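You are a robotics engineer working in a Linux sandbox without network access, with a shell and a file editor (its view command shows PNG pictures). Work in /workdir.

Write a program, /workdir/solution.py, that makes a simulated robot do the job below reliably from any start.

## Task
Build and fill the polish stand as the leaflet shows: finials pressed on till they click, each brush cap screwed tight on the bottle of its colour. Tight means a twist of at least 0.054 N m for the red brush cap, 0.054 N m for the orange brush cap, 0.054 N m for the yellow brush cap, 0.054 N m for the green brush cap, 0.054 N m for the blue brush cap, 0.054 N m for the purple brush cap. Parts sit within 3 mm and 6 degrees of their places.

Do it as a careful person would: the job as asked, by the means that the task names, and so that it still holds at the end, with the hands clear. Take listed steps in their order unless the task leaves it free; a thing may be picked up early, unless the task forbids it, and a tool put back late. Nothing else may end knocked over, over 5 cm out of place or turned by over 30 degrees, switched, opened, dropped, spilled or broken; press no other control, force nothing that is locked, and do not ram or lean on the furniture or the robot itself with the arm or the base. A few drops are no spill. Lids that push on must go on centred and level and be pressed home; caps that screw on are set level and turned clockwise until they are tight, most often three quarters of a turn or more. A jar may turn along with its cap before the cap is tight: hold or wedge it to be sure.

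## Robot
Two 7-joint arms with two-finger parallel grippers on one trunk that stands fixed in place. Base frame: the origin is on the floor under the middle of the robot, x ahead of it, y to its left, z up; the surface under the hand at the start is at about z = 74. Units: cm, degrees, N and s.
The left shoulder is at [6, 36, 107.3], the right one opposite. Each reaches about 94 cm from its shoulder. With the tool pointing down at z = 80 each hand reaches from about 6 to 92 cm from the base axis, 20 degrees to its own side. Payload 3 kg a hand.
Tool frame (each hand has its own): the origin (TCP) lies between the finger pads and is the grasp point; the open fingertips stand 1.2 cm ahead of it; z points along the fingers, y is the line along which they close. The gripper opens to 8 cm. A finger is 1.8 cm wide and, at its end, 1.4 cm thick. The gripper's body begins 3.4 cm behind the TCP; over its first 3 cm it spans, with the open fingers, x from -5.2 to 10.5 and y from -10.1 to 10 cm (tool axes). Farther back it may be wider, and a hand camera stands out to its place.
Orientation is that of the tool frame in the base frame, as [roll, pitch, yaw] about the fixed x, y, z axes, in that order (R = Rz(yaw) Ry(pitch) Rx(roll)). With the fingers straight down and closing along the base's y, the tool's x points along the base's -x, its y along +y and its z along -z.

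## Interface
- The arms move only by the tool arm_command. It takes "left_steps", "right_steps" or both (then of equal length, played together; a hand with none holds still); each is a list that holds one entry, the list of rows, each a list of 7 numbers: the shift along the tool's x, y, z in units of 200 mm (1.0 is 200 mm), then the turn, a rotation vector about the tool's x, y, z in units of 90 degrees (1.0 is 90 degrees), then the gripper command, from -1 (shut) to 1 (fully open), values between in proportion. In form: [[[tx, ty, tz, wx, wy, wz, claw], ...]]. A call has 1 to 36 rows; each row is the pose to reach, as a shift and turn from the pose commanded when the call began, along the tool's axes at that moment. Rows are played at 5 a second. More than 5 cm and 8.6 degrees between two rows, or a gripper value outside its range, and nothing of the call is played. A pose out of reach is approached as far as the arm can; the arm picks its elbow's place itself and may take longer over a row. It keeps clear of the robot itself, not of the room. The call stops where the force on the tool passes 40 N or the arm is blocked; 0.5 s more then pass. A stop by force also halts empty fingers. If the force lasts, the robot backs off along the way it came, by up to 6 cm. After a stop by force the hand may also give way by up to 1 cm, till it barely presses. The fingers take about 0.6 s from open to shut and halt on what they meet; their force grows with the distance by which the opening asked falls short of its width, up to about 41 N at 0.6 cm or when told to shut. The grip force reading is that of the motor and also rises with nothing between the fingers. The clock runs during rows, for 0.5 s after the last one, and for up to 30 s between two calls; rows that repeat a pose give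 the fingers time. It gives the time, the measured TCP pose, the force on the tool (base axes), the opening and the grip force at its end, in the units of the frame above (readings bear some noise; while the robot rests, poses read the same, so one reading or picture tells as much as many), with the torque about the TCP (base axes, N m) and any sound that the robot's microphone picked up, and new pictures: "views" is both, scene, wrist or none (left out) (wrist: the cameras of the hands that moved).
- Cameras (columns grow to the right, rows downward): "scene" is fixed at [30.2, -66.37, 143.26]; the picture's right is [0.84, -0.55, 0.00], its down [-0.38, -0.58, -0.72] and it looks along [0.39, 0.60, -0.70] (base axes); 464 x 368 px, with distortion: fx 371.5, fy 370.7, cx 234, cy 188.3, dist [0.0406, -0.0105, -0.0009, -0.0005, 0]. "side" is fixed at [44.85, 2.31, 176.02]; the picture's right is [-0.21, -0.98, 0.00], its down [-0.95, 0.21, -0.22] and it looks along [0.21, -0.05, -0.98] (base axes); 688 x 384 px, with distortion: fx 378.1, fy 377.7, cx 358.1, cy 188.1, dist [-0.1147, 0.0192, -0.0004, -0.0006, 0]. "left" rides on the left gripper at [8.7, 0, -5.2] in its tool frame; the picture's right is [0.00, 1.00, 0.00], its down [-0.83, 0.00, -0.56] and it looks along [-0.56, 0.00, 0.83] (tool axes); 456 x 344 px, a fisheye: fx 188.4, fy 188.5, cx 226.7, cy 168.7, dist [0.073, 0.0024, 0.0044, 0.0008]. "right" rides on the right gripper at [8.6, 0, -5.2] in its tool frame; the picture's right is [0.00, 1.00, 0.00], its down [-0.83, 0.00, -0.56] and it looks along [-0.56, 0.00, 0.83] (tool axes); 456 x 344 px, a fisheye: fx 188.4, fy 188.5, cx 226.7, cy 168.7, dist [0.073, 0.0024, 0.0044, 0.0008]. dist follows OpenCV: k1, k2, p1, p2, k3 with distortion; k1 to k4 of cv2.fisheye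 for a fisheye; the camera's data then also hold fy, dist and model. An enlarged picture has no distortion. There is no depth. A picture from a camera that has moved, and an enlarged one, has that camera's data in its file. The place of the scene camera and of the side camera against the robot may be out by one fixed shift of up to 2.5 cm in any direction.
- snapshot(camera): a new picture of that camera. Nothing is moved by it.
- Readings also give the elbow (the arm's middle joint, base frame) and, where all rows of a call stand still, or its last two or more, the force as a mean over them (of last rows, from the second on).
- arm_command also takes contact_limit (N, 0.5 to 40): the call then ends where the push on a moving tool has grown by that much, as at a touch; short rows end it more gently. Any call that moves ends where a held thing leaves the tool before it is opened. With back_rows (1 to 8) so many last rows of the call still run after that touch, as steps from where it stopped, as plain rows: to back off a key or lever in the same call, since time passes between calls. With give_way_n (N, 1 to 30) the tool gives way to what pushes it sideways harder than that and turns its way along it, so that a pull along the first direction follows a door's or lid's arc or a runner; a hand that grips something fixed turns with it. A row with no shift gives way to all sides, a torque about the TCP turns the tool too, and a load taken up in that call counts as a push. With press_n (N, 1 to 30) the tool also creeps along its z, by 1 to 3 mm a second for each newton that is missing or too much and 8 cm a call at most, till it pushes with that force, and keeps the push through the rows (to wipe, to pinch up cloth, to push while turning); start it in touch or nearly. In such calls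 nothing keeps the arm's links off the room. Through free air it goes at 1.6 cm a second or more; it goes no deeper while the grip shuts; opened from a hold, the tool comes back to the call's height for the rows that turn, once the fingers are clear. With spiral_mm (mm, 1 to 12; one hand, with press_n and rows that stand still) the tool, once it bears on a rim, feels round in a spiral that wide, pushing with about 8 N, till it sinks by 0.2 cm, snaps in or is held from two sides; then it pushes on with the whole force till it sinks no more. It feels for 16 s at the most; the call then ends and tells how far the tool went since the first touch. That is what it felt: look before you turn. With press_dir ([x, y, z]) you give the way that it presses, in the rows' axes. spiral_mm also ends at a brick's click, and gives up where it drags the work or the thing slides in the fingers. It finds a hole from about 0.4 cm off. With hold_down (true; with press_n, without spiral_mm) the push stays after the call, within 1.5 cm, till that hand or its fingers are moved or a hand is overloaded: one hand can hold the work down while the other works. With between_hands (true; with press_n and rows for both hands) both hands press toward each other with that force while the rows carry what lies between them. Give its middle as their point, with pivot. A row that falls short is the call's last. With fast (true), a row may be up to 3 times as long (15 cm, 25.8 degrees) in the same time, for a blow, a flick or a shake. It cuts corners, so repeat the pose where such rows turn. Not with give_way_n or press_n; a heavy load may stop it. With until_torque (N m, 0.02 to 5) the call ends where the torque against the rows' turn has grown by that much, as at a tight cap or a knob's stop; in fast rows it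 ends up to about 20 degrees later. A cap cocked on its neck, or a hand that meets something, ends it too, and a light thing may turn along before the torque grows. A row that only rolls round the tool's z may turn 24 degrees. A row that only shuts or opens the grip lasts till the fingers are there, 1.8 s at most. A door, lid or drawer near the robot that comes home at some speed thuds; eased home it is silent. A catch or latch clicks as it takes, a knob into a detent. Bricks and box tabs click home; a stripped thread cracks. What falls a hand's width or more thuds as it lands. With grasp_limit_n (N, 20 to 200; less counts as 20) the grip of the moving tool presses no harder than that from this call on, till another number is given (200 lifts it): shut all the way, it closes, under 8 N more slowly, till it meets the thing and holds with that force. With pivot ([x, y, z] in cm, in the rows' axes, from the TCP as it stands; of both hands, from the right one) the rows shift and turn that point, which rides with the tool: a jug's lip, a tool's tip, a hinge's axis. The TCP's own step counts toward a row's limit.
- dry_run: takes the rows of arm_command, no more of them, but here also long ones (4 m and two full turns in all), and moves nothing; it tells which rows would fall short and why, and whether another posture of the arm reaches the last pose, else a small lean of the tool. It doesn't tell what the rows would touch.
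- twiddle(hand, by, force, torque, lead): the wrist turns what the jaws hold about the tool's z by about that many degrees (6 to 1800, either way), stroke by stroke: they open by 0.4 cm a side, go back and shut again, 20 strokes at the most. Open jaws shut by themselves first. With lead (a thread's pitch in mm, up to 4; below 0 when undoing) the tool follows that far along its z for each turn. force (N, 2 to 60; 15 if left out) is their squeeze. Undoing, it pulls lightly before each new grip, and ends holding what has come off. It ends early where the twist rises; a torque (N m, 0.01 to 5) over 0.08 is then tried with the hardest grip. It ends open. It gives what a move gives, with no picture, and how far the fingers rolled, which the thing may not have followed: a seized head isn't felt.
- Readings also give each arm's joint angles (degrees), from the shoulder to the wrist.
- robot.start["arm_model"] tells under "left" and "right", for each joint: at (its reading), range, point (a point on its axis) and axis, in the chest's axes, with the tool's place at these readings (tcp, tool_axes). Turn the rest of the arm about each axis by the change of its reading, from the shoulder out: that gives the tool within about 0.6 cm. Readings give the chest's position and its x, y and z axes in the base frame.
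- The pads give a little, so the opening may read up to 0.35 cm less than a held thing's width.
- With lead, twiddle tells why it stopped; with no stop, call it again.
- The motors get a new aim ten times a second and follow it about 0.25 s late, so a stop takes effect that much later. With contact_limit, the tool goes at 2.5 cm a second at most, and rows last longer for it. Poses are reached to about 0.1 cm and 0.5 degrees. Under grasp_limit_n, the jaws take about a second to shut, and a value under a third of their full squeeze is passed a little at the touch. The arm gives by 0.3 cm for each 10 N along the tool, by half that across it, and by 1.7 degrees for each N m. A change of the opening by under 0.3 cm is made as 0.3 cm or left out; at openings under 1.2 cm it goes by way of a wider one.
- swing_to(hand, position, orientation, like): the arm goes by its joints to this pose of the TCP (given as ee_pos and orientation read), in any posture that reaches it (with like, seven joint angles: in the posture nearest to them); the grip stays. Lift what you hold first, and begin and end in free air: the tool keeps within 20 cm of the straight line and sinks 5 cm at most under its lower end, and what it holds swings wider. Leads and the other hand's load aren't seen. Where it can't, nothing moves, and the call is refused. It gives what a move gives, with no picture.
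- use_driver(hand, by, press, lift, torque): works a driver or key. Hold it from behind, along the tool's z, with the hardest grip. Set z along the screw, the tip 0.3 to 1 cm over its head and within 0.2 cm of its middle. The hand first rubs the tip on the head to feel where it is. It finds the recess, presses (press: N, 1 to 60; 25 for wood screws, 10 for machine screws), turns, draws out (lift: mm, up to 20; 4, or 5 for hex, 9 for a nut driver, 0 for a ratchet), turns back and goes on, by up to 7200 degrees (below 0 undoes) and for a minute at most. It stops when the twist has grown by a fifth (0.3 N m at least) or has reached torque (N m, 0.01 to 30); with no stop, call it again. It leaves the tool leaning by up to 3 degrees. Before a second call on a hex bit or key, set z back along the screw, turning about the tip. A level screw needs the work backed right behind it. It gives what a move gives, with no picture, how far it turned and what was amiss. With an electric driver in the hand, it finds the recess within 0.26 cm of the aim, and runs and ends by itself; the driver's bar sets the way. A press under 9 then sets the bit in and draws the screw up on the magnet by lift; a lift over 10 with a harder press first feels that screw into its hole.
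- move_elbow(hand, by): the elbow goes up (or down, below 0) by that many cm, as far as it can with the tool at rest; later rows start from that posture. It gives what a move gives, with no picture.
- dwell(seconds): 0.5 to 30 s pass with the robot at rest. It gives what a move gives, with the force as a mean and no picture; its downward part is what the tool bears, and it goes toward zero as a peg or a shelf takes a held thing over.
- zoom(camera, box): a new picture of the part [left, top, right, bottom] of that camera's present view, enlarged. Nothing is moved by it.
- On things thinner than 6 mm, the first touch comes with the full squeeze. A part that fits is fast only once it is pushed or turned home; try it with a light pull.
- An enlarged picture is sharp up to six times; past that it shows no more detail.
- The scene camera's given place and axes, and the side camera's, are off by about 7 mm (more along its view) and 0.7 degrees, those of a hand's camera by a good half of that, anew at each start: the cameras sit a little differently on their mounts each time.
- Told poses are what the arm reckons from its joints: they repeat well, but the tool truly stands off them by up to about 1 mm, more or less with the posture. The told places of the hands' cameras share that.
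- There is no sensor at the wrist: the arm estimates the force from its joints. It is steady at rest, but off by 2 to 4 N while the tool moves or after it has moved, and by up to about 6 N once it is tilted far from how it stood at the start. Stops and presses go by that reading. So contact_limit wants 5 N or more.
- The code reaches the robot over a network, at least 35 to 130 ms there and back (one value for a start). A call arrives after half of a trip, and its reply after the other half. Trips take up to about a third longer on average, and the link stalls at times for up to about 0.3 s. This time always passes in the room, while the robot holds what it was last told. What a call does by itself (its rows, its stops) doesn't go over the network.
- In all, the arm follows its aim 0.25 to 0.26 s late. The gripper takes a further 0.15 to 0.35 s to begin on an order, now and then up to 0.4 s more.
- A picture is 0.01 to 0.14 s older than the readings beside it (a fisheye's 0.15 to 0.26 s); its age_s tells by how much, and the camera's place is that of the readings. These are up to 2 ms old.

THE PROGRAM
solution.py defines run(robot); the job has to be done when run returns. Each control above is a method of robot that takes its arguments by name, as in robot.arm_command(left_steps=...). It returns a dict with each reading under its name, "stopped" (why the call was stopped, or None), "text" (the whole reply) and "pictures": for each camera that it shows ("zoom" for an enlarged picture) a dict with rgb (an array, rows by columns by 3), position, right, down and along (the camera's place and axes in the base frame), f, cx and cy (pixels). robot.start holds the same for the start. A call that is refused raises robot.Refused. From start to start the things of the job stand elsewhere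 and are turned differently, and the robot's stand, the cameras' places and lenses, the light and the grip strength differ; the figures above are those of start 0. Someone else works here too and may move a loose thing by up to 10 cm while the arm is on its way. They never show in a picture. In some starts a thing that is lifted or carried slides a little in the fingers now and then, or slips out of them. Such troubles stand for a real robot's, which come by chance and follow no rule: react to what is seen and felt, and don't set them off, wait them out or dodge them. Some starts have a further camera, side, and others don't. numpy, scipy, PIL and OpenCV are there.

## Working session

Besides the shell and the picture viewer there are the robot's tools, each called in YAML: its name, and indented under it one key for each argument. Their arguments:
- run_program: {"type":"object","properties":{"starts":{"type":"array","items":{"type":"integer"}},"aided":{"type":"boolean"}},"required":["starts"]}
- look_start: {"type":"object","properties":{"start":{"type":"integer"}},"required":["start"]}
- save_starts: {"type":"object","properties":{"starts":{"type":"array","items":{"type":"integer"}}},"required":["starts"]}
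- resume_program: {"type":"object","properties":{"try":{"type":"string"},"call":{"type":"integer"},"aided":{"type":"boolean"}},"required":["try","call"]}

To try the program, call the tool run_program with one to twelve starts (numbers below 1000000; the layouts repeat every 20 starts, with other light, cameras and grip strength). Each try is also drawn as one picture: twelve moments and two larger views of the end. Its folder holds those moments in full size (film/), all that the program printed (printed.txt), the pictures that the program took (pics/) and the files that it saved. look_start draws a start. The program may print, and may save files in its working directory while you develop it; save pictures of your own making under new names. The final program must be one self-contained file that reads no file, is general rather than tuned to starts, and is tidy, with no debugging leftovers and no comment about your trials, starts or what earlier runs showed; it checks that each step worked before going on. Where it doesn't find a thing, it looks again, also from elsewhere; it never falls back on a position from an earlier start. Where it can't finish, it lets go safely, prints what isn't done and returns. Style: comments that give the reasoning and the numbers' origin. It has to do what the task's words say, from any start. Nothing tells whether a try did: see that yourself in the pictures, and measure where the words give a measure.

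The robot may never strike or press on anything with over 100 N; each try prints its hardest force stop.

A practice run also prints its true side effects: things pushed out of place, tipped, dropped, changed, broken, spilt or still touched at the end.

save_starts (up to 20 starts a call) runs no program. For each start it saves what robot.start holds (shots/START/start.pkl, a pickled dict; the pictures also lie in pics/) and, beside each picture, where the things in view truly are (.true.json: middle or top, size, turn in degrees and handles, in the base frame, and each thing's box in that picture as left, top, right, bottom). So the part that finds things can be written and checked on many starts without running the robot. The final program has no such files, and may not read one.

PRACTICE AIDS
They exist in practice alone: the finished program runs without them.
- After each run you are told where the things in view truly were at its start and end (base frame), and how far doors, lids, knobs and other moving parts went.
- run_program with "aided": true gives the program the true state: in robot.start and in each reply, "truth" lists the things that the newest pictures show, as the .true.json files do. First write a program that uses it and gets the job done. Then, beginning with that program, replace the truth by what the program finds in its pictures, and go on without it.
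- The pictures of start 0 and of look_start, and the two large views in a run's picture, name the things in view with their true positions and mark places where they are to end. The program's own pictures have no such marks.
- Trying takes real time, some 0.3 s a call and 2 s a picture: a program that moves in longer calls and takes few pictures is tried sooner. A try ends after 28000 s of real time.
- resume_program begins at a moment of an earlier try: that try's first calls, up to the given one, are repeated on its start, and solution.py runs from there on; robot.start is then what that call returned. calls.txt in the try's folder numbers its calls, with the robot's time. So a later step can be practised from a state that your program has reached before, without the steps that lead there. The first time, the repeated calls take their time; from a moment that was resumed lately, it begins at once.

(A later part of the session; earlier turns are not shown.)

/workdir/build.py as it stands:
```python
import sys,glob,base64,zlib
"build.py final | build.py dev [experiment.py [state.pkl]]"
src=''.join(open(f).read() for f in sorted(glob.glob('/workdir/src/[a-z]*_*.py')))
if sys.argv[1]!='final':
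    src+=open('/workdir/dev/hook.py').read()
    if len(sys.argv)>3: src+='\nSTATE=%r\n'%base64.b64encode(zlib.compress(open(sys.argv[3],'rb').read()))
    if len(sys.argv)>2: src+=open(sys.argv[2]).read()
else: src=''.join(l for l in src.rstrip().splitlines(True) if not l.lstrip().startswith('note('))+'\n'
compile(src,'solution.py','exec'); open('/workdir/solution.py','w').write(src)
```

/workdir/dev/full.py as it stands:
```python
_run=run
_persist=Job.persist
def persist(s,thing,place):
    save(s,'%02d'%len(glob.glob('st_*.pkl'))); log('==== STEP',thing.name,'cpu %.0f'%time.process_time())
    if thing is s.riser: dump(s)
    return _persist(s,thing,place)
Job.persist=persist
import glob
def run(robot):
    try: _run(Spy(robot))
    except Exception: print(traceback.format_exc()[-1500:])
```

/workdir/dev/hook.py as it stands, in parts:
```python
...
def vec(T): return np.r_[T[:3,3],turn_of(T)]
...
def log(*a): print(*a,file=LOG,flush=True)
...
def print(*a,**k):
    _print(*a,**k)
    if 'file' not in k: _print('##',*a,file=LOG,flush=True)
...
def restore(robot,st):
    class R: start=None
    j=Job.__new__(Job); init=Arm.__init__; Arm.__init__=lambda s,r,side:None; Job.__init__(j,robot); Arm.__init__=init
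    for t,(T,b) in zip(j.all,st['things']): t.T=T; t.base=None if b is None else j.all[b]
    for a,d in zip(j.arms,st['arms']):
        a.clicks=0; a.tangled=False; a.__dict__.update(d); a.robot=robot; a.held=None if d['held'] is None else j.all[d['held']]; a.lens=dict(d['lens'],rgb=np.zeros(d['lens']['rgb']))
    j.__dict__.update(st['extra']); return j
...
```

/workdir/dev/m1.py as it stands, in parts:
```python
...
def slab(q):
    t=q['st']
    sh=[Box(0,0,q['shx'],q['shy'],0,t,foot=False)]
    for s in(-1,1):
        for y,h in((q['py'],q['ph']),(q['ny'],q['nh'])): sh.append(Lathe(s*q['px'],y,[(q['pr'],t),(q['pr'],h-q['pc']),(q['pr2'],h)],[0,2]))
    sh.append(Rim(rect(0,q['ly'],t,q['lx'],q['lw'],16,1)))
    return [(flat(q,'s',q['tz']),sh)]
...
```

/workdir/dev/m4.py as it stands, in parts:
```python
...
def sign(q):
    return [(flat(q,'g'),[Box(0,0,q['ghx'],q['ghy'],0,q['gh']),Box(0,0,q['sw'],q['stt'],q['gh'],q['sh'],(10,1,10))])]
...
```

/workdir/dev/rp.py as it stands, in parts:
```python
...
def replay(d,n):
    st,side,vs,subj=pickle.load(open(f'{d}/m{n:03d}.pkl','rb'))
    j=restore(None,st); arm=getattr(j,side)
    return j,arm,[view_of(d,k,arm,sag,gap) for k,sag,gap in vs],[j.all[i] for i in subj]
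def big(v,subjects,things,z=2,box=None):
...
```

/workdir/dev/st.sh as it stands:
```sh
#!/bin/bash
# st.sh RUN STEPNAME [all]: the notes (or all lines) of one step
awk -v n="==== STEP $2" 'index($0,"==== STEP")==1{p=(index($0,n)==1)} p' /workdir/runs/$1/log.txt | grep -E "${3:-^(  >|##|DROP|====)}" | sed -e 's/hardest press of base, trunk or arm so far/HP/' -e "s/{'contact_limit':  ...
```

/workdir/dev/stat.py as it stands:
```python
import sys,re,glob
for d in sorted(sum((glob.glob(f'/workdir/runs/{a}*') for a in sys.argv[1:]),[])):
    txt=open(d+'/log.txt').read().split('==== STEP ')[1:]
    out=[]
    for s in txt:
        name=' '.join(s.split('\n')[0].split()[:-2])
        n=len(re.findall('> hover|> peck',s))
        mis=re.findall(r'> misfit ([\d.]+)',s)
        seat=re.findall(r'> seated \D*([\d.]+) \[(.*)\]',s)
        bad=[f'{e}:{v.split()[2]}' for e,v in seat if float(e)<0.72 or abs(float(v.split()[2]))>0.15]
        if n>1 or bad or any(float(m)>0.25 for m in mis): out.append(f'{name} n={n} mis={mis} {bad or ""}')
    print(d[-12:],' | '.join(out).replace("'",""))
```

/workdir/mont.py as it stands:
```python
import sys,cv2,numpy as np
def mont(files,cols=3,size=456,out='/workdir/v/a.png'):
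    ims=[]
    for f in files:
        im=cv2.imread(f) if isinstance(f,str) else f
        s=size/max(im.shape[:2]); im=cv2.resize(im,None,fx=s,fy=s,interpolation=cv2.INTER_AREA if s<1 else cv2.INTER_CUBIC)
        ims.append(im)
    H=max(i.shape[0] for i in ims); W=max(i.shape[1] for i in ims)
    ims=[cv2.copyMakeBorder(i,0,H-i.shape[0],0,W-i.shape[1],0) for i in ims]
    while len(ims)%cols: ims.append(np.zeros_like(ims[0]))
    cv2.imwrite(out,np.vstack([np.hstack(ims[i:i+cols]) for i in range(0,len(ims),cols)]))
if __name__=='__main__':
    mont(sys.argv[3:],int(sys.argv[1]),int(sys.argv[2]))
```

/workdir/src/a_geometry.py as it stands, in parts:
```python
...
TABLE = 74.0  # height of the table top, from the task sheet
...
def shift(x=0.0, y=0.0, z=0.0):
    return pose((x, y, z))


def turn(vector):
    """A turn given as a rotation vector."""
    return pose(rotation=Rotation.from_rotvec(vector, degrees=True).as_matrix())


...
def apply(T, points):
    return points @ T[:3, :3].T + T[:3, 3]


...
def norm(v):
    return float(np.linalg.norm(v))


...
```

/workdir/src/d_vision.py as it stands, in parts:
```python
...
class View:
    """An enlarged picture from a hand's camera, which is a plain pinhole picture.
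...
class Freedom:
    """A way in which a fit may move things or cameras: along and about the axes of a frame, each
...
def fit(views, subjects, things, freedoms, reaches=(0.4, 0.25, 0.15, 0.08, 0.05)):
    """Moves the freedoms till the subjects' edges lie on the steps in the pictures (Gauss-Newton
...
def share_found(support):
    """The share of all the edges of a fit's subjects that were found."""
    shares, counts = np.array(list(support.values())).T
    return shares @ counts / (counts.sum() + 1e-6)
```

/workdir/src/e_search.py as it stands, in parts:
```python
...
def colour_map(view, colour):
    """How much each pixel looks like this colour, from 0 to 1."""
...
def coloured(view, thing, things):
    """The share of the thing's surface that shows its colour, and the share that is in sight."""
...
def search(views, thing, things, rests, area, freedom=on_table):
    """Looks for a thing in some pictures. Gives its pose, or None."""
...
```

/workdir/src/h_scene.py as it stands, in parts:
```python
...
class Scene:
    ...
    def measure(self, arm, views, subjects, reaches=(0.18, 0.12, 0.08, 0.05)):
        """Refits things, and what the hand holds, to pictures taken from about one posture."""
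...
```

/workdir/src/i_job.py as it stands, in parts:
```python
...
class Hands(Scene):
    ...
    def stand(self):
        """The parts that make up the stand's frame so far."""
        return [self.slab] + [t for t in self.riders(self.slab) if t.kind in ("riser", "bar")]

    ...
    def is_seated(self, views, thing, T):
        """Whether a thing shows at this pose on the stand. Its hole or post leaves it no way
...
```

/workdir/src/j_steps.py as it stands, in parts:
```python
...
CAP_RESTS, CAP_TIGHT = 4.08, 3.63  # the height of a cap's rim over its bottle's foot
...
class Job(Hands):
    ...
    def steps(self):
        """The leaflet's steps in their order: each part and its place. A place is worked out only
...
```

```bash
cd /workdir; cat runs/043_start210/pics/534_zoom.json; echo; cat > dev/endfit.py <<'E'
"measures every part against the slab in the last close-up of each try"
exec(open('/workdir/dev/rp.py').read())
import json
note=lambda *a: 0
def load(f):
    p=json.load(open(f[:-4]+'.json')); p={k:np.array(v) if isinstance(v,list) else v for k,v in p.items()}
    p['rgb']=cv2.imread(f)[:,:,::-1]; return p
base=pickle.load(open('runs/042_start174/st_00.pkl','rb'))
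slabs=eval(open(sys.argv[2]).read())
for d in sorted(glob.glob(f'runs/{sys.argv[1]}_*')):
    n=int(d.split('start')[1]); x,y,yaw=slabs[n%20]
    f=max(glob.glob(d+'/pics/*_zoom.png'),key=lambda p:int(p.split('/')[-1].split('_')[0]))
    j=restore(None,base); j.slab.T=shift(x,y,TABLE)@turn(yaw*Z)
    for t in (j.leaflet,j.rack,j.holder): t.T=None
    for t,pl in j.steps():
        t.T,t.base=pl.T,pl.base
        if t.kind=='cap': t.T=t.base.T@shift(z=CAP_TIGHT)
        if t.kind=='finial': t.T=shift(z=-0.1)@t.T
    arm=j.right; arm.error=np.eye(4); v=View(load(f),arm,2.4)
    parts=[t for t in j.things if t is not j.sign]; frame=j.stand()+list(j.bottles.values())
    def go(dx,dy):
        v.sag=shift(dx,dy); fr=Freedom(v.camera,[.5]*6,views=[v])
        return share_found(fit([v],parts,j.things,[fr],(0.5,0.4,0.3,0.2,0.12,0.08))),v.sag
    s,v.sag=max((go(a,b) for a in (-.5,0,.5) for b in (-.5,0,.5)),key=lambda r:r[0])
    fit([v],frame,j.things,[Freedom(v.camera,[.1]*6,views=[v])],(0.1,0.08,0.05))
    out=[]
    for t in list(j.caps.values())+j.finials:
        T=t.T; r=fit([v],[t],j.things,[Freedom(T,(0.03,0.03,0.5,0.3,0.3,0),[t])],(0.3,0.2,0.12,0.08))[t]
        out.append('%+.2f'%(t.T-T)[2,3] if r[1]>15 and r[0]>0.6 else '  ?  ')
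    T=j.sign.T; r=fit([v],[j.sign],j.things,[Freedom(T@shift(z=0.8),(0.04,0.02,0.03,3,0.1,0.1),[j.sign])],(0.6,0.4,0.3,0.2,0.12,0.08))[j.sign]
    print(n,'edges %.2f'%s,'dz caps,finials',*out,'| sign %.2f lean %+.1f middle off %.2f'%(r[0],vec(inv(T)@j.sign.T)[3],norm(apply(inv(T)@j.sign.T,8.25*Z)-8.25*Z)),flush=True)
E
cat > dev/slabs.txt <<'E'
{0:(62.15,-5,-88),1:(62.9,-17.1,-93),2:(67.9,-20,-93),3:(61.9,-17.4,-92),4:(65.7,-17.2,-97),5:(68.5,-19.4,-91),6:(67.2,-17.1,-84),7:(68.5,-18.1,-98),8:(64.2,-27.9,-66),9:(63,-18.3,-108),10:(66.7,1.5,-97),11:(67.7,-17.2,-91),12:(67.2,-18.6,-99),13:(67.5,-17.4,-90),14:(64,-20.4,-90),15:(61,-17.6,-84),16:(64.5,-19.6,-80),17:(63.3,-18.4,-83),18:(63.7,-17.1,-103),19:(64.5,-17.4,-99)}
E
python3 dev/endfit.py 043 dev/slabs.txt; grep -h twiddle runs/042_start17[28]/log.txt | cut -c1-420 | head -6
```

```text
200 edges 0.86 dz caps,finials +0.02 +0.01 -0.01 -0.00 -0.02 +0.01 +0.00 +0.02 | sign 1.00 lean +0.9 middle off 0.12
201 edges 0.85 dz caps,finials +0.02 +0.03 +0.00 +0.04 +0.01 +0.02 +0.06 +0.01 | sign 0.96 lean -0.2 middle off 0.04
202 edges 0.53 dz caps,finials -0.00 +0.03 +0.08 -0.09 -0.01 +0.15   ?   +0.09 | sign 0.72 lean +0.6 middle off 0.15
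203 edges 0.84 dz caps,finials +0.00 -0.01 -0.00 -0.00 -0.01 -0.02 +0.02 -0.00 | sign 0.90 lean -1.6 middle off 0.22
204 edges 0.81 dz caps,finials +0.00 +0.03 -0.02 -0.00 -0.01 +0.02 -0.01 +0.01 | sign 1.00 lean -1.2 middle off 0.17
205 edges 0.84 dz caps,finials +0.05 +0.00 -0.01 +0.01 -0.01 -0.00 +0.03 -0.00 | sign 0.96 lean -0.3 middle off 0.06
206 edges 0.90 dz caps,finials +0.00 +0.03 +0.00 -0.01 +0.00 +0.03 -0.04 +0.03 | sign 1.00 lean -0.3 middle off 0.07
207 edges 0.83 dz caps,finials +0.01 +0.01 -0.04 +0.01 +0.01 -0.01 +0.08 -0.00 | sign 0.96 lean -0.1 middle off 0.06
208 edges 0.85 dz caps,finials +0.01 +0.01 -0.00 -0.00 +0.01 -0.03 +0.06 -0.01 | sign 1.00 lean -0.2 middle off 0.09
209 edges 0.82 dz caps,finials -0.01 -0.03 -0.06 +0.00 -0.02 -0.02 +0.02 +0.02 | sign 0.92 lean -0.1 middle off 0.07
210 edges 0.86 dz caps,finials -0.00 +0.00 +0.02 -0.01 -0.02 +0.01 -0.01 +0.01 | sign 0.98 lean +1.7 middle off 0.23
211 edges 0.85 dz caps,finials -0.01 -0.01 -0.00 -0.00 -0.03 -0.01 +0.06 -0.01 | sign 0.97 lean -0.0 middle off 0.07
362 685 r twiddle  {'hand': 'right', 'by': 720, 'torque': 0.14, 'lead': 3} [62.19, -17.9, 82.72] [179.9, -0.4, -107.9] F [3.3, 0.6, -1.0] g 2.78 0.0 fingers rolled: 546.0 | strokes: 6 | stopped: the twist at the wrist rose to the torque asked for
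363 698 r twiddle  {'hand': 'right', 'by': 720, 'torque': 0.14, 'lead': 3} [62.16, -17.85, 82.72] [179.8, -0.3, -123.8] F [1.9, -1.0, 0.4] g 2.78 0.0 fingers rolled: 12.0 | strokes: 2 | stopped: the twist at the wrist rose to the torque asked for
392 790 l twiddle  {'hand': 'left', 'by': 720, 'torque': 0.14, 'lead': 3} [63.11, -11.87, 82.61] [-179.8, 0.1, 114.3] F [-0.1, -0.5, -0.1] g 2.78 0.0 fingers rolled: 546.0 | strokes: 6 | stopped: the twist at the wrist rose to the torque asked for
393 803 l twiddle  {'hand': 'left', 'by': 720, 'torque': 0.14, 'lead': 3} [63.16, -11.83, 82.64] [-179.9, 0.1, 98.1] F [0.3, 0.2, 0.7] g 2.78 0.1 fingers rolled: 9.0 | strokes: 2 | stopped: the twist at the wrist rose to the torque asked for
423 903 r twiddle  {'hand': 'right', 'by': 720, 'torque': 0.14, 'lead': 3} [61.32, -23.76, 82.7] [179.7, -0.3, -155.3] F [3.0, 0.3, -1.4] g 2.78 0.1 fingers rolled: 541.0 | strokes: 6 | stopped: the twist at the wrist rose to the torque asked for
424 916 r twiddle  {'hand': 'right', 'by': 720, 'torque': 0.14, 'lead': 3} [61.33, -23.78, 82.72] [179.4, -0.4, -171.8] F [1.4, 2.3, -1.3] g 2.78 0.1 fingers rolled: 9.0 | strokes: 2 | stopped: the twist at the wrist rose to the torque asked forcat: runs/043_start210/pics/534_zoom.json: No such file or directory
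```

```bash
cd /workdir; rm -rf runs/0[012]*/p[0-9]*.pkl; python3 build.py dev dev/full.py
```

```text
(no output)
```

run_program:
  starts: [200,202,204,205,206,211]

```text
start 200: the program ran to its end; ended at 1144 s after 496 calls; force stops 0; side effects: none; picture: runs/044_start200/film.png
truly, at the start (base frame, cm): marble slab middle [62.2, -5.0, 78.0], turned -88.0 degrees; riser block middle [74.8, -27.5, 75.7], turned -90.0 degrees; well bar middle [48.8, -33.4, 74.7], turned -88.0 degrees; well bar middle [67.7, -33.2, 74.7], turned -88.0 degrees; colour sign middle [93.0, 7.6, 82.6], turned -100.0 degrees; red polish bottle middle [66.1, 15.6, 76.3], turned -91.0 degrees; orange polish bottle middle [53.3, 10.7, 76.3], turned -63.0 degrees; yellow polish bottle middle [65.7, 30.5, 76.3], turned -117.0 degrees; green polish bottle middle [65.5, 24.6, 76.3], turned -60.0 degrees; blue polish bottle middle [48.5, 16.8, 76.3], turned -67.0 degrees; purple polish bottle middle [78.4, -2.1, 76.3], turned -92.0 degrees; brass finial middle [75.1, -6.4, 74.9], turned -79.0 degrees; brass finial middle [80.2, -23.3, 74.9], turned -62.0 degrees; red brush cap middle [76.0, 22.2, 77.8], turned -87.0 degrees; orange brush cap middle [76.6, 9.6, 77.8], turned -87.0 degrees; yellow brush cap middle [75.6, 30.6, 77.8], turned -87.0 degrees
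truly, at the end (base frame, cm): marble slab middle [62.2, -5.0, 78.0], turned -88.0 degrees; riser block middle [63.4, -4.9, 77.9], turned -89.0 degrees; well bar middle [57.2, -5.1, 76.9], turned -89.0 degrees; well bar middle [63.3, -4.9, 80.3], turned -89.0 degrees; colour sign middle [68.3, -4.8, 82.8], turned -88.0 degrees; red polish bottle middle [57.0, 1.0, 78.5], turned 91.0 degrees; orange polish bottle middle [57.1, -5.1, 78.5], turned -179.0 degrees; yellow polish bottle middle [57.3, -11.1, 78.5], turned -88.0 degrees; green polish bottle middle [63.2, 1.1, 81.9], turned -178.0 degrees; blue polish bottle middle [63.3, -4.9, 81.9], turned -89.0 degrees; purple polish bottle middle [63.5, -10.9, 81.9], turned 1.0 degrees; brass finial middle [63.6, -14.7, 82.0], turned -62.0 degrees; brass finial middle [63.1, 4.9, 82.0], turned -15.0 degrees; red brush cap middle [57.0, 1.0, 80.2], turned 64.0 degrees; orange brush cap middle [57.1, -5.1, 80.2], turned 64.0 degrees; yellow brush cap middle [57.3, -11.1, 80.2], turned 65.0 degrees
The stand is built and filled.

start 202: the program ran to its end; ended at 1379 s after 546 calls; force stops 0; side effects: none; picture: runs/044_start202/film.png
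truly, at the start (base frame, cm): marble slab middle [67.9, -20.0, 78.0], turned -93.0 degrees; riser block middle [78.4, -48.5, 75.7], turned -90.0 degrees; well bar middle [47.4, -37.0, 74.7], turned -93.0 degrees; well bar middle [60.5, -47.7, 74.7], turned -60.0 degrees; colour sign middle [81.3, 2.8, 82.6], turned -89.0 degrees; red polish bottle middle [65.1, -3.7, 76.3], turned -123.0 degrees; orange polish bottle middle [50.3, -7.4, 76.3], turned -122.0 degrees; yellow polish bottle middle [67.2, 18.8, 76.3], turned -69.0 degrees; green polish bottle middle [66.0, 9.4, 76.3], turned -126.0 degrees; blue polish bottle middle [49.2, 4.4, 76.3], turned -94.0 degrees; purple polish bottle middle [55.7, -1.2, 76.3], turned -63.0 degrees; brass finial middle [79.1, -17.2, 74.9], turned -115.0 degrees; brass finial middle [79.3, -22.1, 74.9], turned -89.0 degrees; red brush cap middle [74.2, 13.4, 77.8], turned -88.0 degrees; orange brush cap middle [74.6, 0.8, 77.8], turned -88.0 degrees; yellow brush cap middle [73.8, 21.8, 77.8], turned -88.0 degrees
truly, at the end (base frame, cm): marble slab middle [67.9, -20.0, 78.0], turned -93.0 degrees; riser block middle [69.0, -20.1, 77.9], turned -93.0 degrees; well bar middle [69.1, -20.1, 80.3], turned -93.0 degrees; well bar middle [62.9, -19.8, 76.9], turned -93.0 degrees; colour sign middle [74.0, -20.3, 82.8], turned -92.0 degrees; red polish bottle middle [63.2, -13.8, 78.5], turned 87.0 degrees; orange polish bottle middle [62.9, -19.8, 78.5], turned 177.0 degrees; yellow polish bottle middle [62.6, -25.8, 78.5], turned -92.0 degrees; green polish bottle middle [69.4, -14.1, 81.9], turned 177.0 degrees; blue polish bottle middle [69.1, -20.2, 81.9], turned -91.0 degrees; purple polish bottle middle [68.8, -26.1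, 81.9], turned -93.0 degrees; brass finial middle [68.7, -29.9, 82.0], turned 153.0 degrees; brass finial middle [69.5, -10.3, 82.0], turned -171.0 degrees; red brush cap middle [63.2, -13.8, 80.2], turned 60.0 degrees; orange brush cap middle [62.9, -19.8, 80.2], turned 104.0 degrees; yellow brush cap middle [62.6, -25.8, 80.2], turned 118.0 degrees
Setback at the well bar: the well bar has slipped out of the fingers.
The stand is built and filled.

start 204: the program ran to its end; ended at 1509 s after 608 calls; force stops 0; side effects: none; picture: runs/044_start204/film.png
truly, at the start (base frame, cm): marble slab middle [65.7, -17.2, 78.0], turned -97.0 degrees; riser block middle [75.3, -48.2, 75.7], turned -86.0 degrees; well bar middle [49.1, -43.1, 74.7], turned -78.0 degrees; well bar middle [61.6, -47.9, 74.7], turned -71.0 degrees; colour sign middle [83.6, 6.9, 82.6], turned -86.0 degrees; red polish bottle middle [53.7, 8.4, 76.3], turned -105.0 degrees; orange polish bottle middle [59.6, 2.6, 76.3], turned -73.0 degrees; yellow polish bottle middle [64.1, 10.0, 76.3], turned -86.0 degrees; green polish bottle middle [48.0, 8.5, 76.3], turned -110.0 degrees; blue polish bottle middle [59.8, 8.4, 76.3], turned -85.0 degrees; purple polish bottle middle [65.5, 5.0, 76.3], turned -110.0 degrees; brass finial middle [69.1, -33.2, 74.9], turned -122.0 degrees; brass finial middle [76.9, -33.3, 74.9], turned -79.0 degrees; red brush cap middle [75.3, 15.5, 77.8], turned -95.0 degrees; orange brush cap middle [74.2, 3.0, 77.8], turned -95.0 degrees; yellow brush cap middle [76.0, 23.9, 77.8], turned -95.0 degrees
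truly, at the end (base frame, cm): marble slab middle [65.7, -17.2, 78.0], turned -97.0 degrees; riser block middle [66.9, -17.3, 77.9], turned -97.0 degrees; well bar middle [60.8, -16.6, 76.9], turned -98.0 degrees; well bar middle [66.9, -17.3, 80.3], turned -97.0 degrees; colour sign middle [71.9, -17.9, 82.8], turned -97.0 degrees; red polish bottle middle [61.5, -10.6, 78.5], turned 173.0 degrees; orange polish bottle middle [60.8, -16.6, 78.5], turned 173.0 degrees; yellow polish bottle middle [60.0, -22.5, 78.5], turned -99.0 degrees; green polish bottle middle [67.7, -11.4, 81.9], turned 173.0 degrees; blue polish bottle middle [66.9, -17.3, 81.9], turned -99.0 degrees; purple polish bottle middle [66.2, -23.3, 81.9], turned -8.0 degrees; brass finial middle [68.1, -7.6, 82.0], turned -114.0 degrees; brass finial middle [65.7, -27.0, 82.0], turned -56.0 degrees; red brush cap middle [61.5, -10.6, 80.2], turned 62.0 degrees; orange brush cap middle [60.8, -16.6, 80.2], turned 94.0 degrees; yellow brush cap middle [60.0, -22.5, 80.2], turned 76.0 degrees
Setback at the well bar: the well bar has slipped out of the fingers.
Setback at the blue bottle: the blue bottle has lost its hold in the fingers.
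Setback at the purple bottle: the purple bottle has slipped out of the fingers.
The stand is built and filled.

start 205: the program ran to its end; ended at 1383 s after 583 calls; force stops 0; side effects: none; picture: runs/044_start205/film.png
truly, at the start (base frame, cm): marble slab middle [68.5, -19.4, 78.0], turned -91.0 degrees; riser block middle [78.6, -48.1, 75.7], turned -92.0 degrees; well bar middle [50.3, -42.0, 74.7], turned -74.0 degrees; well bar middle [65.2, -49.6, 74.7], turned -81.0 degrees; colour sign middle [82.5, 7.1, 82.6], turned -101.0 degrees; red polish bottle middle [64.6, 6.7, 76.3], turned -103.0 degrees; orange polish bottle middle [50.2, -11.9, 76.3], turned -107.0 degrees; yellow polish bottle middle [64.1, 18.8, 76.3], turned -79.0 degrees; green polish bottle middle [56.8, 13.1, 76.3], turned -72.0 degrees; blue polish bottle middle [49.4, -1.0, 76.3], turned -59.0 degrees; purple polish bottle middle [55.5, -10.0, 76.3], turned -53.0 degrees; brass finial middle [81.5, -18.6, 74.9], turned -92.0 degrees; brass finial middle [80.8, -30.3, 74.9], turned -124.0 degrees; red brush cap middle [74.3, 13.3, 77.8], turned -92.0 degrees; orange brush cap middle [73.7, 0.7, 77.8], turned -92.0 degrees; yellow brush cap middle [74.6, 21.6, 77.8], turned -92.0 degrees
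truly, at the end (base frame, cm): marble slab middle [68.5, -19.4, 78.0], turned -91.0 degrees; riser block middle [69.7, -19.4, 77.9], turned -91.0 degrees; well bar middle [63.5, -19.3, 76.9], turned -92.0 degrees; well bar middle [69.7, -19.4, 80.3], turned -92.0 degrees; colour sign middle [74.7, -19.6, 82.8], turned -91.0 degrees; red polish bottle middle [63.7, -13.3, 78.5], turned -91.0 degrees; orange polish bottle middle [63.5, -19.3, 78.5], turned 179.0 degrees; yellow polish bottle middle [63.3, -25.3, 78.5], turned -94.0 degrees; green polish bottle middle [69.8, -13.4, 81.9], turned -91.0 degrees; blue polish bottle middle [69.7, -19.4, 81.9], turned -93.0 degrees; purple polish bottle middle [69.6, -25.4, 81.9], turned -1.0 degrees; brass finial middle [69.5, -29.3, 82.0], turned -168.0 degrees; brass finial middle [69.9, -9.7, 82.0], turned -80.0 degrees; red brush cap middle [63.7, -13.3, 80.2], turned 71.0 degrees; orange brush cap middle [63.5, -19.3, 80.2], turned 101.0 degrees; yellow brush cap middle [63.3, -25.3, 80.2], turned 112.0 degrees
Setback at the green bottle: the green bottle has slipped out of the fingers.
Setback at the green bottle: the green bottle has lost its hold in the fingers.
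The stand is built and filled.

start 206: the program ran to its end; ended at 1253 s after 520 calls; force stops 0; side effects: none; picture: runs/044_start206/film.png
truly, at the start (base frame, cm): marble slab middle [67.2, -17.1, 78.0], turned -84.0 degrees; riser block middle [78.8, -42.5, 75.7], turned -92.0 degrees; well bar middle [57.2, -49.7, 74.7], turned -85.0 degrees; well bar middle [69.6, -50.3, 74.7], turned -94.0 degrees; colour sign middle [88.6, 2.3, 82.6], turned -74.0 degrees; red polish bottle middle [67.1, 11.2, 76.3], turned -85.0 degrees; orange polish bottle middle [51.1, -6.0, 76.3], turned -100.0 degrees; yellow polish bottle middle [66.5, 6.2, 76.3], turned -118.0 degrees; green polish bottle middle [49.7, 12.0, 76.3], turned -71.0 degrees; blue polish bottle middle [50.7, 1.9, 76.3], turned -117.0 degrees; purple polish bottle middle [60.1, 3.6, 76.3], turned -90.0 degrees; brass finial middle [80.0, -8.5, 74.9], turned -94.0 degrees; brass finial middle [82.8, -17.8, 74.9], turned -125.0 degrees; red brush cap middle [76.3, 12.9, 77.8], turned -89.0 degrees; orange brush cap middle [76.5, 0.3, 77.8], turned -89.0 degrees; yellow brush cap middle [76.2, 21.3, 77.8], turned -89.0 degrees
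truly, at the end (base frame, cm): marble slab middle [67.2, -17.1, 78.0], turned -84.0 degrees; riser block middle [68.4, -17.0, 77.9], turned -84.0 degrees; well bar middle [62.2, -17.7, 76.9], turned -84.0 degrees; well bar middle [68.4, -17.0, 80.3], turned -84.0 degrees; colour sign middle [73.4, -16.5, 82.8], turned -84.0 degrees; red polish bottle middle [61.6, -11.7, 78.5], turned -174.0 degrees; orange polish bottle middle [62.2, -17.6, 78.5], turned -174.0 degrees; yellow polish bottle middle [62.9, -23.7, 78.5], turned 95.0 degrees; green polish bottle middle [67.8, -11.0, 81.9], turned -84.0 degrees; blue polish bottle middle [68.4, -17.0, 81.9], turned -86.0 degrees; purple polish bottle middle [69.0, -23.0, 81.9], turned -85.0 degrees; brass finial middle [69.4, -26.7, 82.0], turned -163.0 degrees; brass finial middle [67.4, -7.2, 82.0], turned -89.0 degrees; red brush cap middle [61.6, -11.7, 80.2], turned 82.0 degrees; orange brush cap middle [62.2, -17.6, 80.2], turned 52.0 degrees; yellow brush cap middle [62.9, -23.7, 80.2], turned 110.0 degrees
Setback at the blue bottle: the blue bottle has slipped out of the fingers.
Setback at the red bottle: the red bottle does not sit in its place.
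The stand is built and filled.

start 211: the program ran to its end; ended at 1534 s after 613 calls; force stops 0; side effects: none; picture: runs/044_start211/film.png
truly, at the start (base frame, cm): marble slab middle [67.7, -17.2, 78.0], turned -91.0 degrees; riser block middle [82.0, -40.7, 75.7], turned -86.0 degrees; well bar middle [46.9, -40.5, 74.7], turned -123.0 degrees; well bar middle [68.3, -44.7, 74.7], turned -100.0 degrees; colour sign middle [84.7, 7.1, 82.6], turned -98.0 degrees; red polish bottle middle [54.2, 10.6, 76.3], turned -86.0 degrees; orange polish bottle middle [48.6, -1.0, 76.3], turned -95.0 degrees; yellow polish bottle middle [67.2, 16.9, 76.3], turned -86.0 degrees; green polish bottle middle [60.9, 13.2, 76.3], turned -102.0 degrees; blue polish bottle middle [55.6, 2.6, 76.3], turned -115.0 degrees; purple polish bottle middle [64.7, 3.9, 76.3], turned -91.0 degrees; brass finial middle [78.9, -15.4, 74.9], turned -117.0 degrees; brass finial middle [82.4, -25.6, 74.9], turned -96.0 degrees; red brush cap middle [74.7, 14.4, 77.8], turned -82.0 degrees; orange brush cap middle [76.4, 1.9, 77.8], turned -82.0 degrees; yellow brush cap middle [73.5, 22.7, 77.8], turned -82.0 degrees
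truly, at the end (base frame, cm): marble slab middle [67.7, -17.2, 78.0], turned -91.0 degrees; riser block middle [69.0, -17.2, 77.9], turned -91.0 degrees; well bar middle [62.7, -17.2, 76.9], turned -91.0 degrees; well bar middle [68.9, -17.2, 80.3], turned -91.0 degrees; colour sign middle [74.1, -17.3, 82.8], turned -91.0 degrees; red polish bottle middle [62.8, -11.2, 78.5], turned 179.0 degrees; orange polish bottle middle [62.7, -17.1, 78.5], turned 179.0 degrees; yellow polish bottle middle [62.6, -23.2, 78.5], turned -90.0 degrees; green polish bottle middle [69.0, -11.2, 81.9], turned -91.0 degrees; blue polish bottle middle [68.9, -17.2, 81.9], turned -93.0 degrees; purple polish bottle middle [68.9, -23.2, 81.9], turned -91.0 degrees; brass finial middle [68.8, -27.0, 82.0], turned 153.0 degrees; brass finial middle [69.0, -7.4, 82.0], turned -62.0 degrees; red brush cap middle [62.8, -11.2, 80.2], turned 66.0 degrees; orange brush cap middle [62.7, -17.1, 80.2], turned 82.0 degrees; yellow brush cap middle [62.6, -23.2, 80.2], turned 128.0 degrees
Setback at the purple bottle: the purple bottle has slipped out of the fingers.
Setback at the red bottle: the red bottle has slipped out of the fingers.
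The stand is built and filled.
```

```bash
cd /workdir; python3 build.py final; cmp solution.py final_043.py && echo same-as-043; ls runs | tail -7; python3 dev/stat.py 044; W=170 dev/st.sh 044_start206 'red bottle'; W=170 dev/st.sh 044_start204 'blue bottle'; W=170 dev/st.sh 044_start205 'green bottle'
```

```text
same-as-043
043_start211
044_start200
044_start202
044_start204
044_start205
044_start206
044_start211
044_start200 purple cap n=2 mis=[0.57, 0.01] 
044_start202 well bar n=1 mis=[0.03] [0.27:-0.08] | orange cap n=2 mis=[0.62, 0.06]  | yellow cap n=2 mis=[0.71, 0.08]  | purple cap n=2 mis=[0.61, 0.05]  | blue cap n=2 mis=[0.66, 0.02]  | sign n=2 mis=[0.03] 
044_start204 well bar n=1 mis=[0.02] [0.17:-0.09] | blue bottle n=1 mis=[0.02] [0.00:0.] | purple bottle n=3 mis=[0.05, 0.09, 0.08] [0.00:0.] | orange cap n=2 mis=[0.69, 0.11]  | red cap n=1 mis=[0.03] [0.98:0.17]
044_start205 green bottle n=3 mis=[0.10, 0.07, 0.08] [0.18:-0.04, 0.00:0.]
044_start206 blue bottle n=1 mis=[0.05] [0.00:0.] | red bottle n=1 mis=[0.04] [0.63:-0.] | red cap n=1 mis=[0.03] [0.97:0.22]
044_start211 purple bottle n=3 mis=[0.05, 0.06, 0.03] [0.00:0.] | red bottle n=1 mis=[0.01] [0.22:-0.23] | orange cap n=2 mis=[0.67, 0.07]  | purple cap n=2 mis=[0.58, 0.05] 
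==== STEP red bottle cpu 44
 > plan red bottle left [ 0. 0. 4. 127.28 127.28 0. ] 3.84
 > confirm red bottle 1.00 [-0.03 0.06 -0. 0. -0. -0.63]
 > grip [-0.09 -0.05 0.07 -0.02 0.03 -0.64]
 > in hand 0.98 96.10
 > hover [-0.05 0.06 1.83 -0.07 -0.18 0.11]
 > deep [-0.02 0.04 0.04 0.03 -0.18 0.21]
 > misfit 0.04
 > seated red bottle 0.63 [ 0. 0.03 -0. -0.09 0.03 -0.07]
## Setback at the red bottle: the red bottle does not sit in its place.
 > seated red bottle 0.80 [ 0.06 -0.03 0.12 -0.14 1.27 0.06]
 > found red bottle [ 61.65 -11.51 76.2 0. -0. -83.88]
==== STEP blue bottle cpu 42
 > plan blue bottle right [ 0. 0. 3.2 0. 180. 0. ] 1.24
 > confirm blue bottle 0.98 [-0.03 -0.05 -0. 0. -0. 0.52]
 > grip [ 0.03 0. 0.02 0.05 0.04 -0.12]
## Setback at the blue bottle: the blue bottle has lost its hold in the fingers.
 > resync [ 0.16 -0.09 -0.03]
 > resync [-0.12 0.04 0.17]
 > seated blue bottle 0.00 [ 0. 0. 0. 0. -0. -0.]
 > inspect 0.93 [58.43 20.03 73.98 0.26 0.17 12.45] [ 0. -0. 1.]
 > found blue bottle [58.43 20.03 74. 0. 0. 12.45]
 > plan blue bottle right [ -0. -0.1 3.19 -119.27 119.27 15.7 ] 0.95
 > resync [ 0.18 -0.04 -0.05]
 > confirm blue bottle 0.98 [-0.05 -0.12 -0. 0. 0. 0.56]
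 > grip [ 0. -0. -0.07 0.01 0.19 0.03]
 > resync [-0.1 -0.04 -0.23]
 > in hand 0.95 57.70
 > hover [ 0.04 0. 1.82 -0.07 0.17 0.01]
 > deep [-0.01 0.04 -0. 0.43 0.07 0.08]
 > misfit 0.02
 > seated blue bottle 1.00 [ 0. -0.02 0.04 0.24 0.05 -0.06]
==== STEP green bottle cpu 36
 > plan green bottle right [ 0. 0. 3.2 127.28 -127.28 -0. ] 0.59
 > confirm green bottle 0.92 [ 0.04 -0.09 -0. -0. 0. -0.39]
 > grip [-0.01 -0.01 0.02 -0.1 0. 0.19]
## Setback at the green bottle: the green bottle has slipped out of the fingers.
 > seated green bottle 0.18 [ 0.03 0.04 -0.04 -0.25 1.31 0.17]
 > fallen green bottle 0.68
 > inspect 0.90 [ 66.54 0.32 75.4 -14.52 89.58 13.95] [ 0.95 0.31 -0.01]
 > found green bottle [ 66.54 0.32 75.4 -14.52 89.58 13.95]
 > lay out green bottle -30 right [ 47.81 16. 75.31 -127.28 0. 127.28]
 > plan green bottle right [ -1.45 0. 2.15 90. -0. 155.88] 6.10
 > confirm green bottle 0.96 [-0. -0.06 0.06 -0.1 -0. -0. ]
 > grip [-0.03 -0.02 -0.02 -0.45 0.03 0.84]
 > in hand 0.20 79.10
 > slid? -172.96 58.00 1.00 [-0.64 0. -0.45 0.19 0.37 -0.37]
 > hover [-0.37 0.01 -0.02 0.02 0.05 -0.06]
 > deep [-0.1 -0.01 -0.04 -0.03 0.16 0.02]
 > misfit 0.10
 > relay green bottle right [42. 20. 74. 0. 0. 90.]
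 > plan green bottle right [ -0.47 0. 3.37 151.81 -0. 96.71] 5.31
 > confirm green bottle 0.96 [ 0. -0.06 -0.04 -0.83 0. -0. ]
 > grip [ 0.08 -0.01 -0.1 0.11 -0.08 -0.02]
 > in hand 0.99 57.30
 > hover [ 0.05 -0.01 0.36 -0.3 0.03 0.16]
 > deep [ 0.06 0.02 0.06 -0.21 0.04 0.24]
 > misfit 0.07
 > plan green bottle right [ -0. -0.1 3.19 -119.27 119.27 15.7 ] 0.95
 > confirm green bottle 1.00 [ 0.13 -0.04 -0. 0. 0. 0.42]
 > grip [ 0. -0.01 -0.06 -0.1 -0.19 -0.09]
## Setback at the green bottle: the green bottle has lost its hold in the fingers.
 > resync [-0.11 -0.12 -0.18]
 > seated green bottle 0.00 [ 0. 0. 0. -0. 0. 0.]
 > inspect 0.91 [42.06 20. 74.11 -0.02 -0.36 1.54] [-0.01 0. 1. ]
 > found green bottle [42.06 20. 74. 0. 0. 1.54]
 > plan green bottle right [ 0. 0.1 3.19 119.27 -119.27 15.7 ] 0.96
 > resync [ 0.13 0.01 -0.21]
 > confirm green bottle 0.96 [ 0.07 -0.04 0. -0. -0. 0.35]
 > grip [-0.01 -0.02 -0. 0.09 -0.09 0.44]
 > in hand 1.00 59.20
 > hover [ 0.04 -0.07 1.86 0.06 -0.13 -0.04]
 > deep [ 0.01 -0.04 0.07 0.06 -0.13 -0.04]
 > misfit 0.08
 > seated green bottle 0.92 [-0.01 -0.05 0.08 0.19 -0.03 -0.03]
```

```bash
cd /workdir; cat > /tmp/v11.py <<'E'
exec(open('/workdir/dev/rp.py').read())
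import re
R=[]; note=lambda *a: R.append(a)
ims=[]
for d,name in (('044_start206','red'),('042_start176','red'),('042_start175','yellow')):
    d='runs/'+d; s=[x for x in open(d+'/log.txt').read().split('==== STEP ') if x.startswith(name+' bottle')][0]
    m=re.search(r'measure \[(\d+)\][^\n]*\n  > seated',s)
    j,arm,views,subj=replay(d,int(m[1])); j.measure(arm,views,subj,(0.3,0.2,0.12,0.08)); t=j.bottles[name]
    ok=j.is_seated(views,t,t.T)
    print(d,ok,R[-1][2],'colour',np.round(coloured(views[0],t,j.things),2))
    ims+=[cv2.resize(big(views[0],[t],j.things,1),(400,400)),cv2.resize(cv2.cvtColor((colour_map(views[0],name)*255).astype(np.uint8),cv2.COLOR_GRAY2BGR),(400,400))]
cv2.imwrite('v/a.png',np.vstack([np.hstack(ims[0::2]),np.hstack(ims[1::2])]))
E
python3 /tmp/v11.py
```

```text
runs/044_start206 False 0.6289399460967318 colour [0.44 0.64]
runs/042_start176 True 0.6968568351778475 colour [0.57 0.64]
runs/042_start175 True 0.7064225154144543 colour [0.41 0.64]
```

View /workdir/v/a.png

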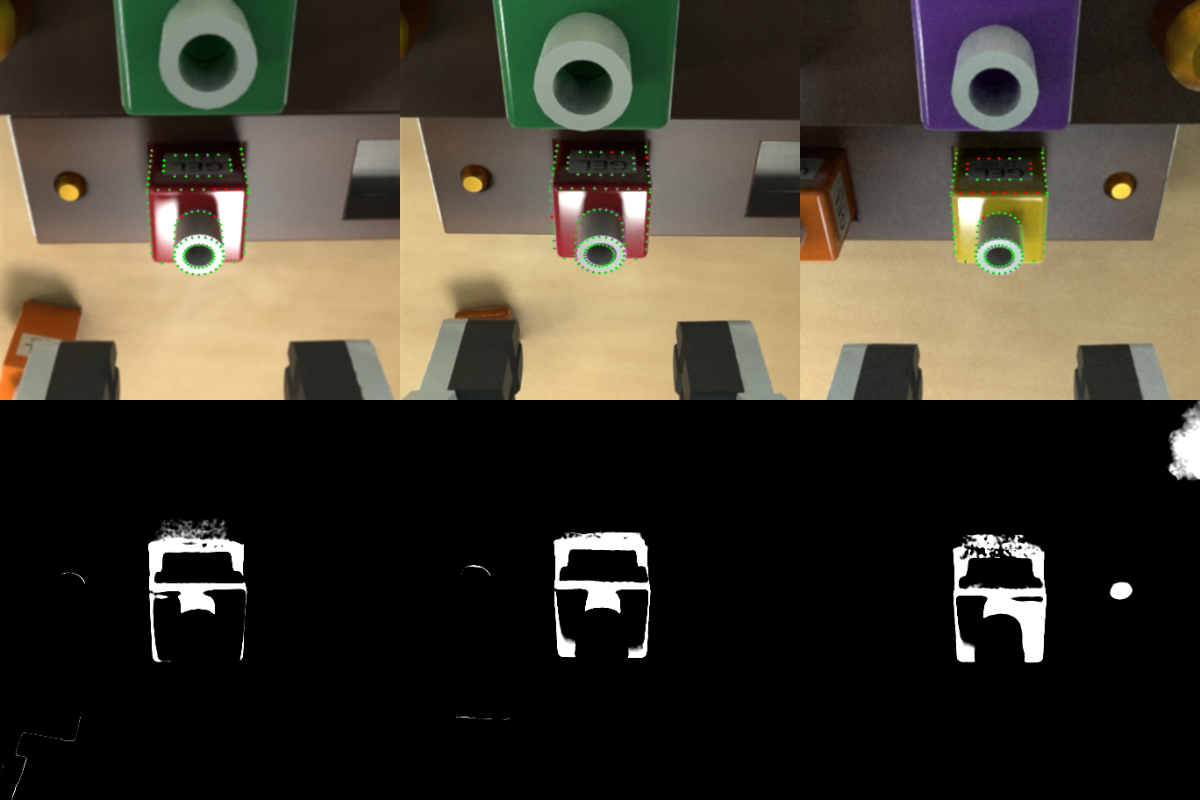

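```bash
cd /workdir; cat > dev/strip.py <<'E'
import sys,glob,cv2,numpy as np
d,a,b=sys.argv[1],int(sys.argv[2]),int(sys.argv[3]); S=int(sys.argv[4]) if len(sys.argv)>4 else 260
fs=sorted((int(f.split('/')[-1].split('_')[0]),f) for f in glob.glob(f'/workdir/runs/{d}/pics/*_zoom.png'))[a:b]
ims=[]
for n,f in fs:
    im=cv2.imread(f).astype(float); im=cv2.resize(np.clip(im*160/np.percentile(im,75),0,255).astype(np.uint8),(S,S),interpolation=cv2.INTER_AREA); cv2.putText(im,str(n),(5,22),0,.7,(0,0,255),2); ims.append(im)
while len(ims)%6: ims.append(ims[0]*0)
cv2.imwrite('/workdir/v/'+(sys.argv[5] if len(sys.argv)>5 else 'a')+'.png',np.vstack([np.hstack(ims[k:k+6]) for k in range(0,len(ims),6)]))
E
python3 dev/strip.py 043_start200 16 34 230; python3 dev/strip.py 043_start202 40 88 200 b
```

```text
(no output)
```

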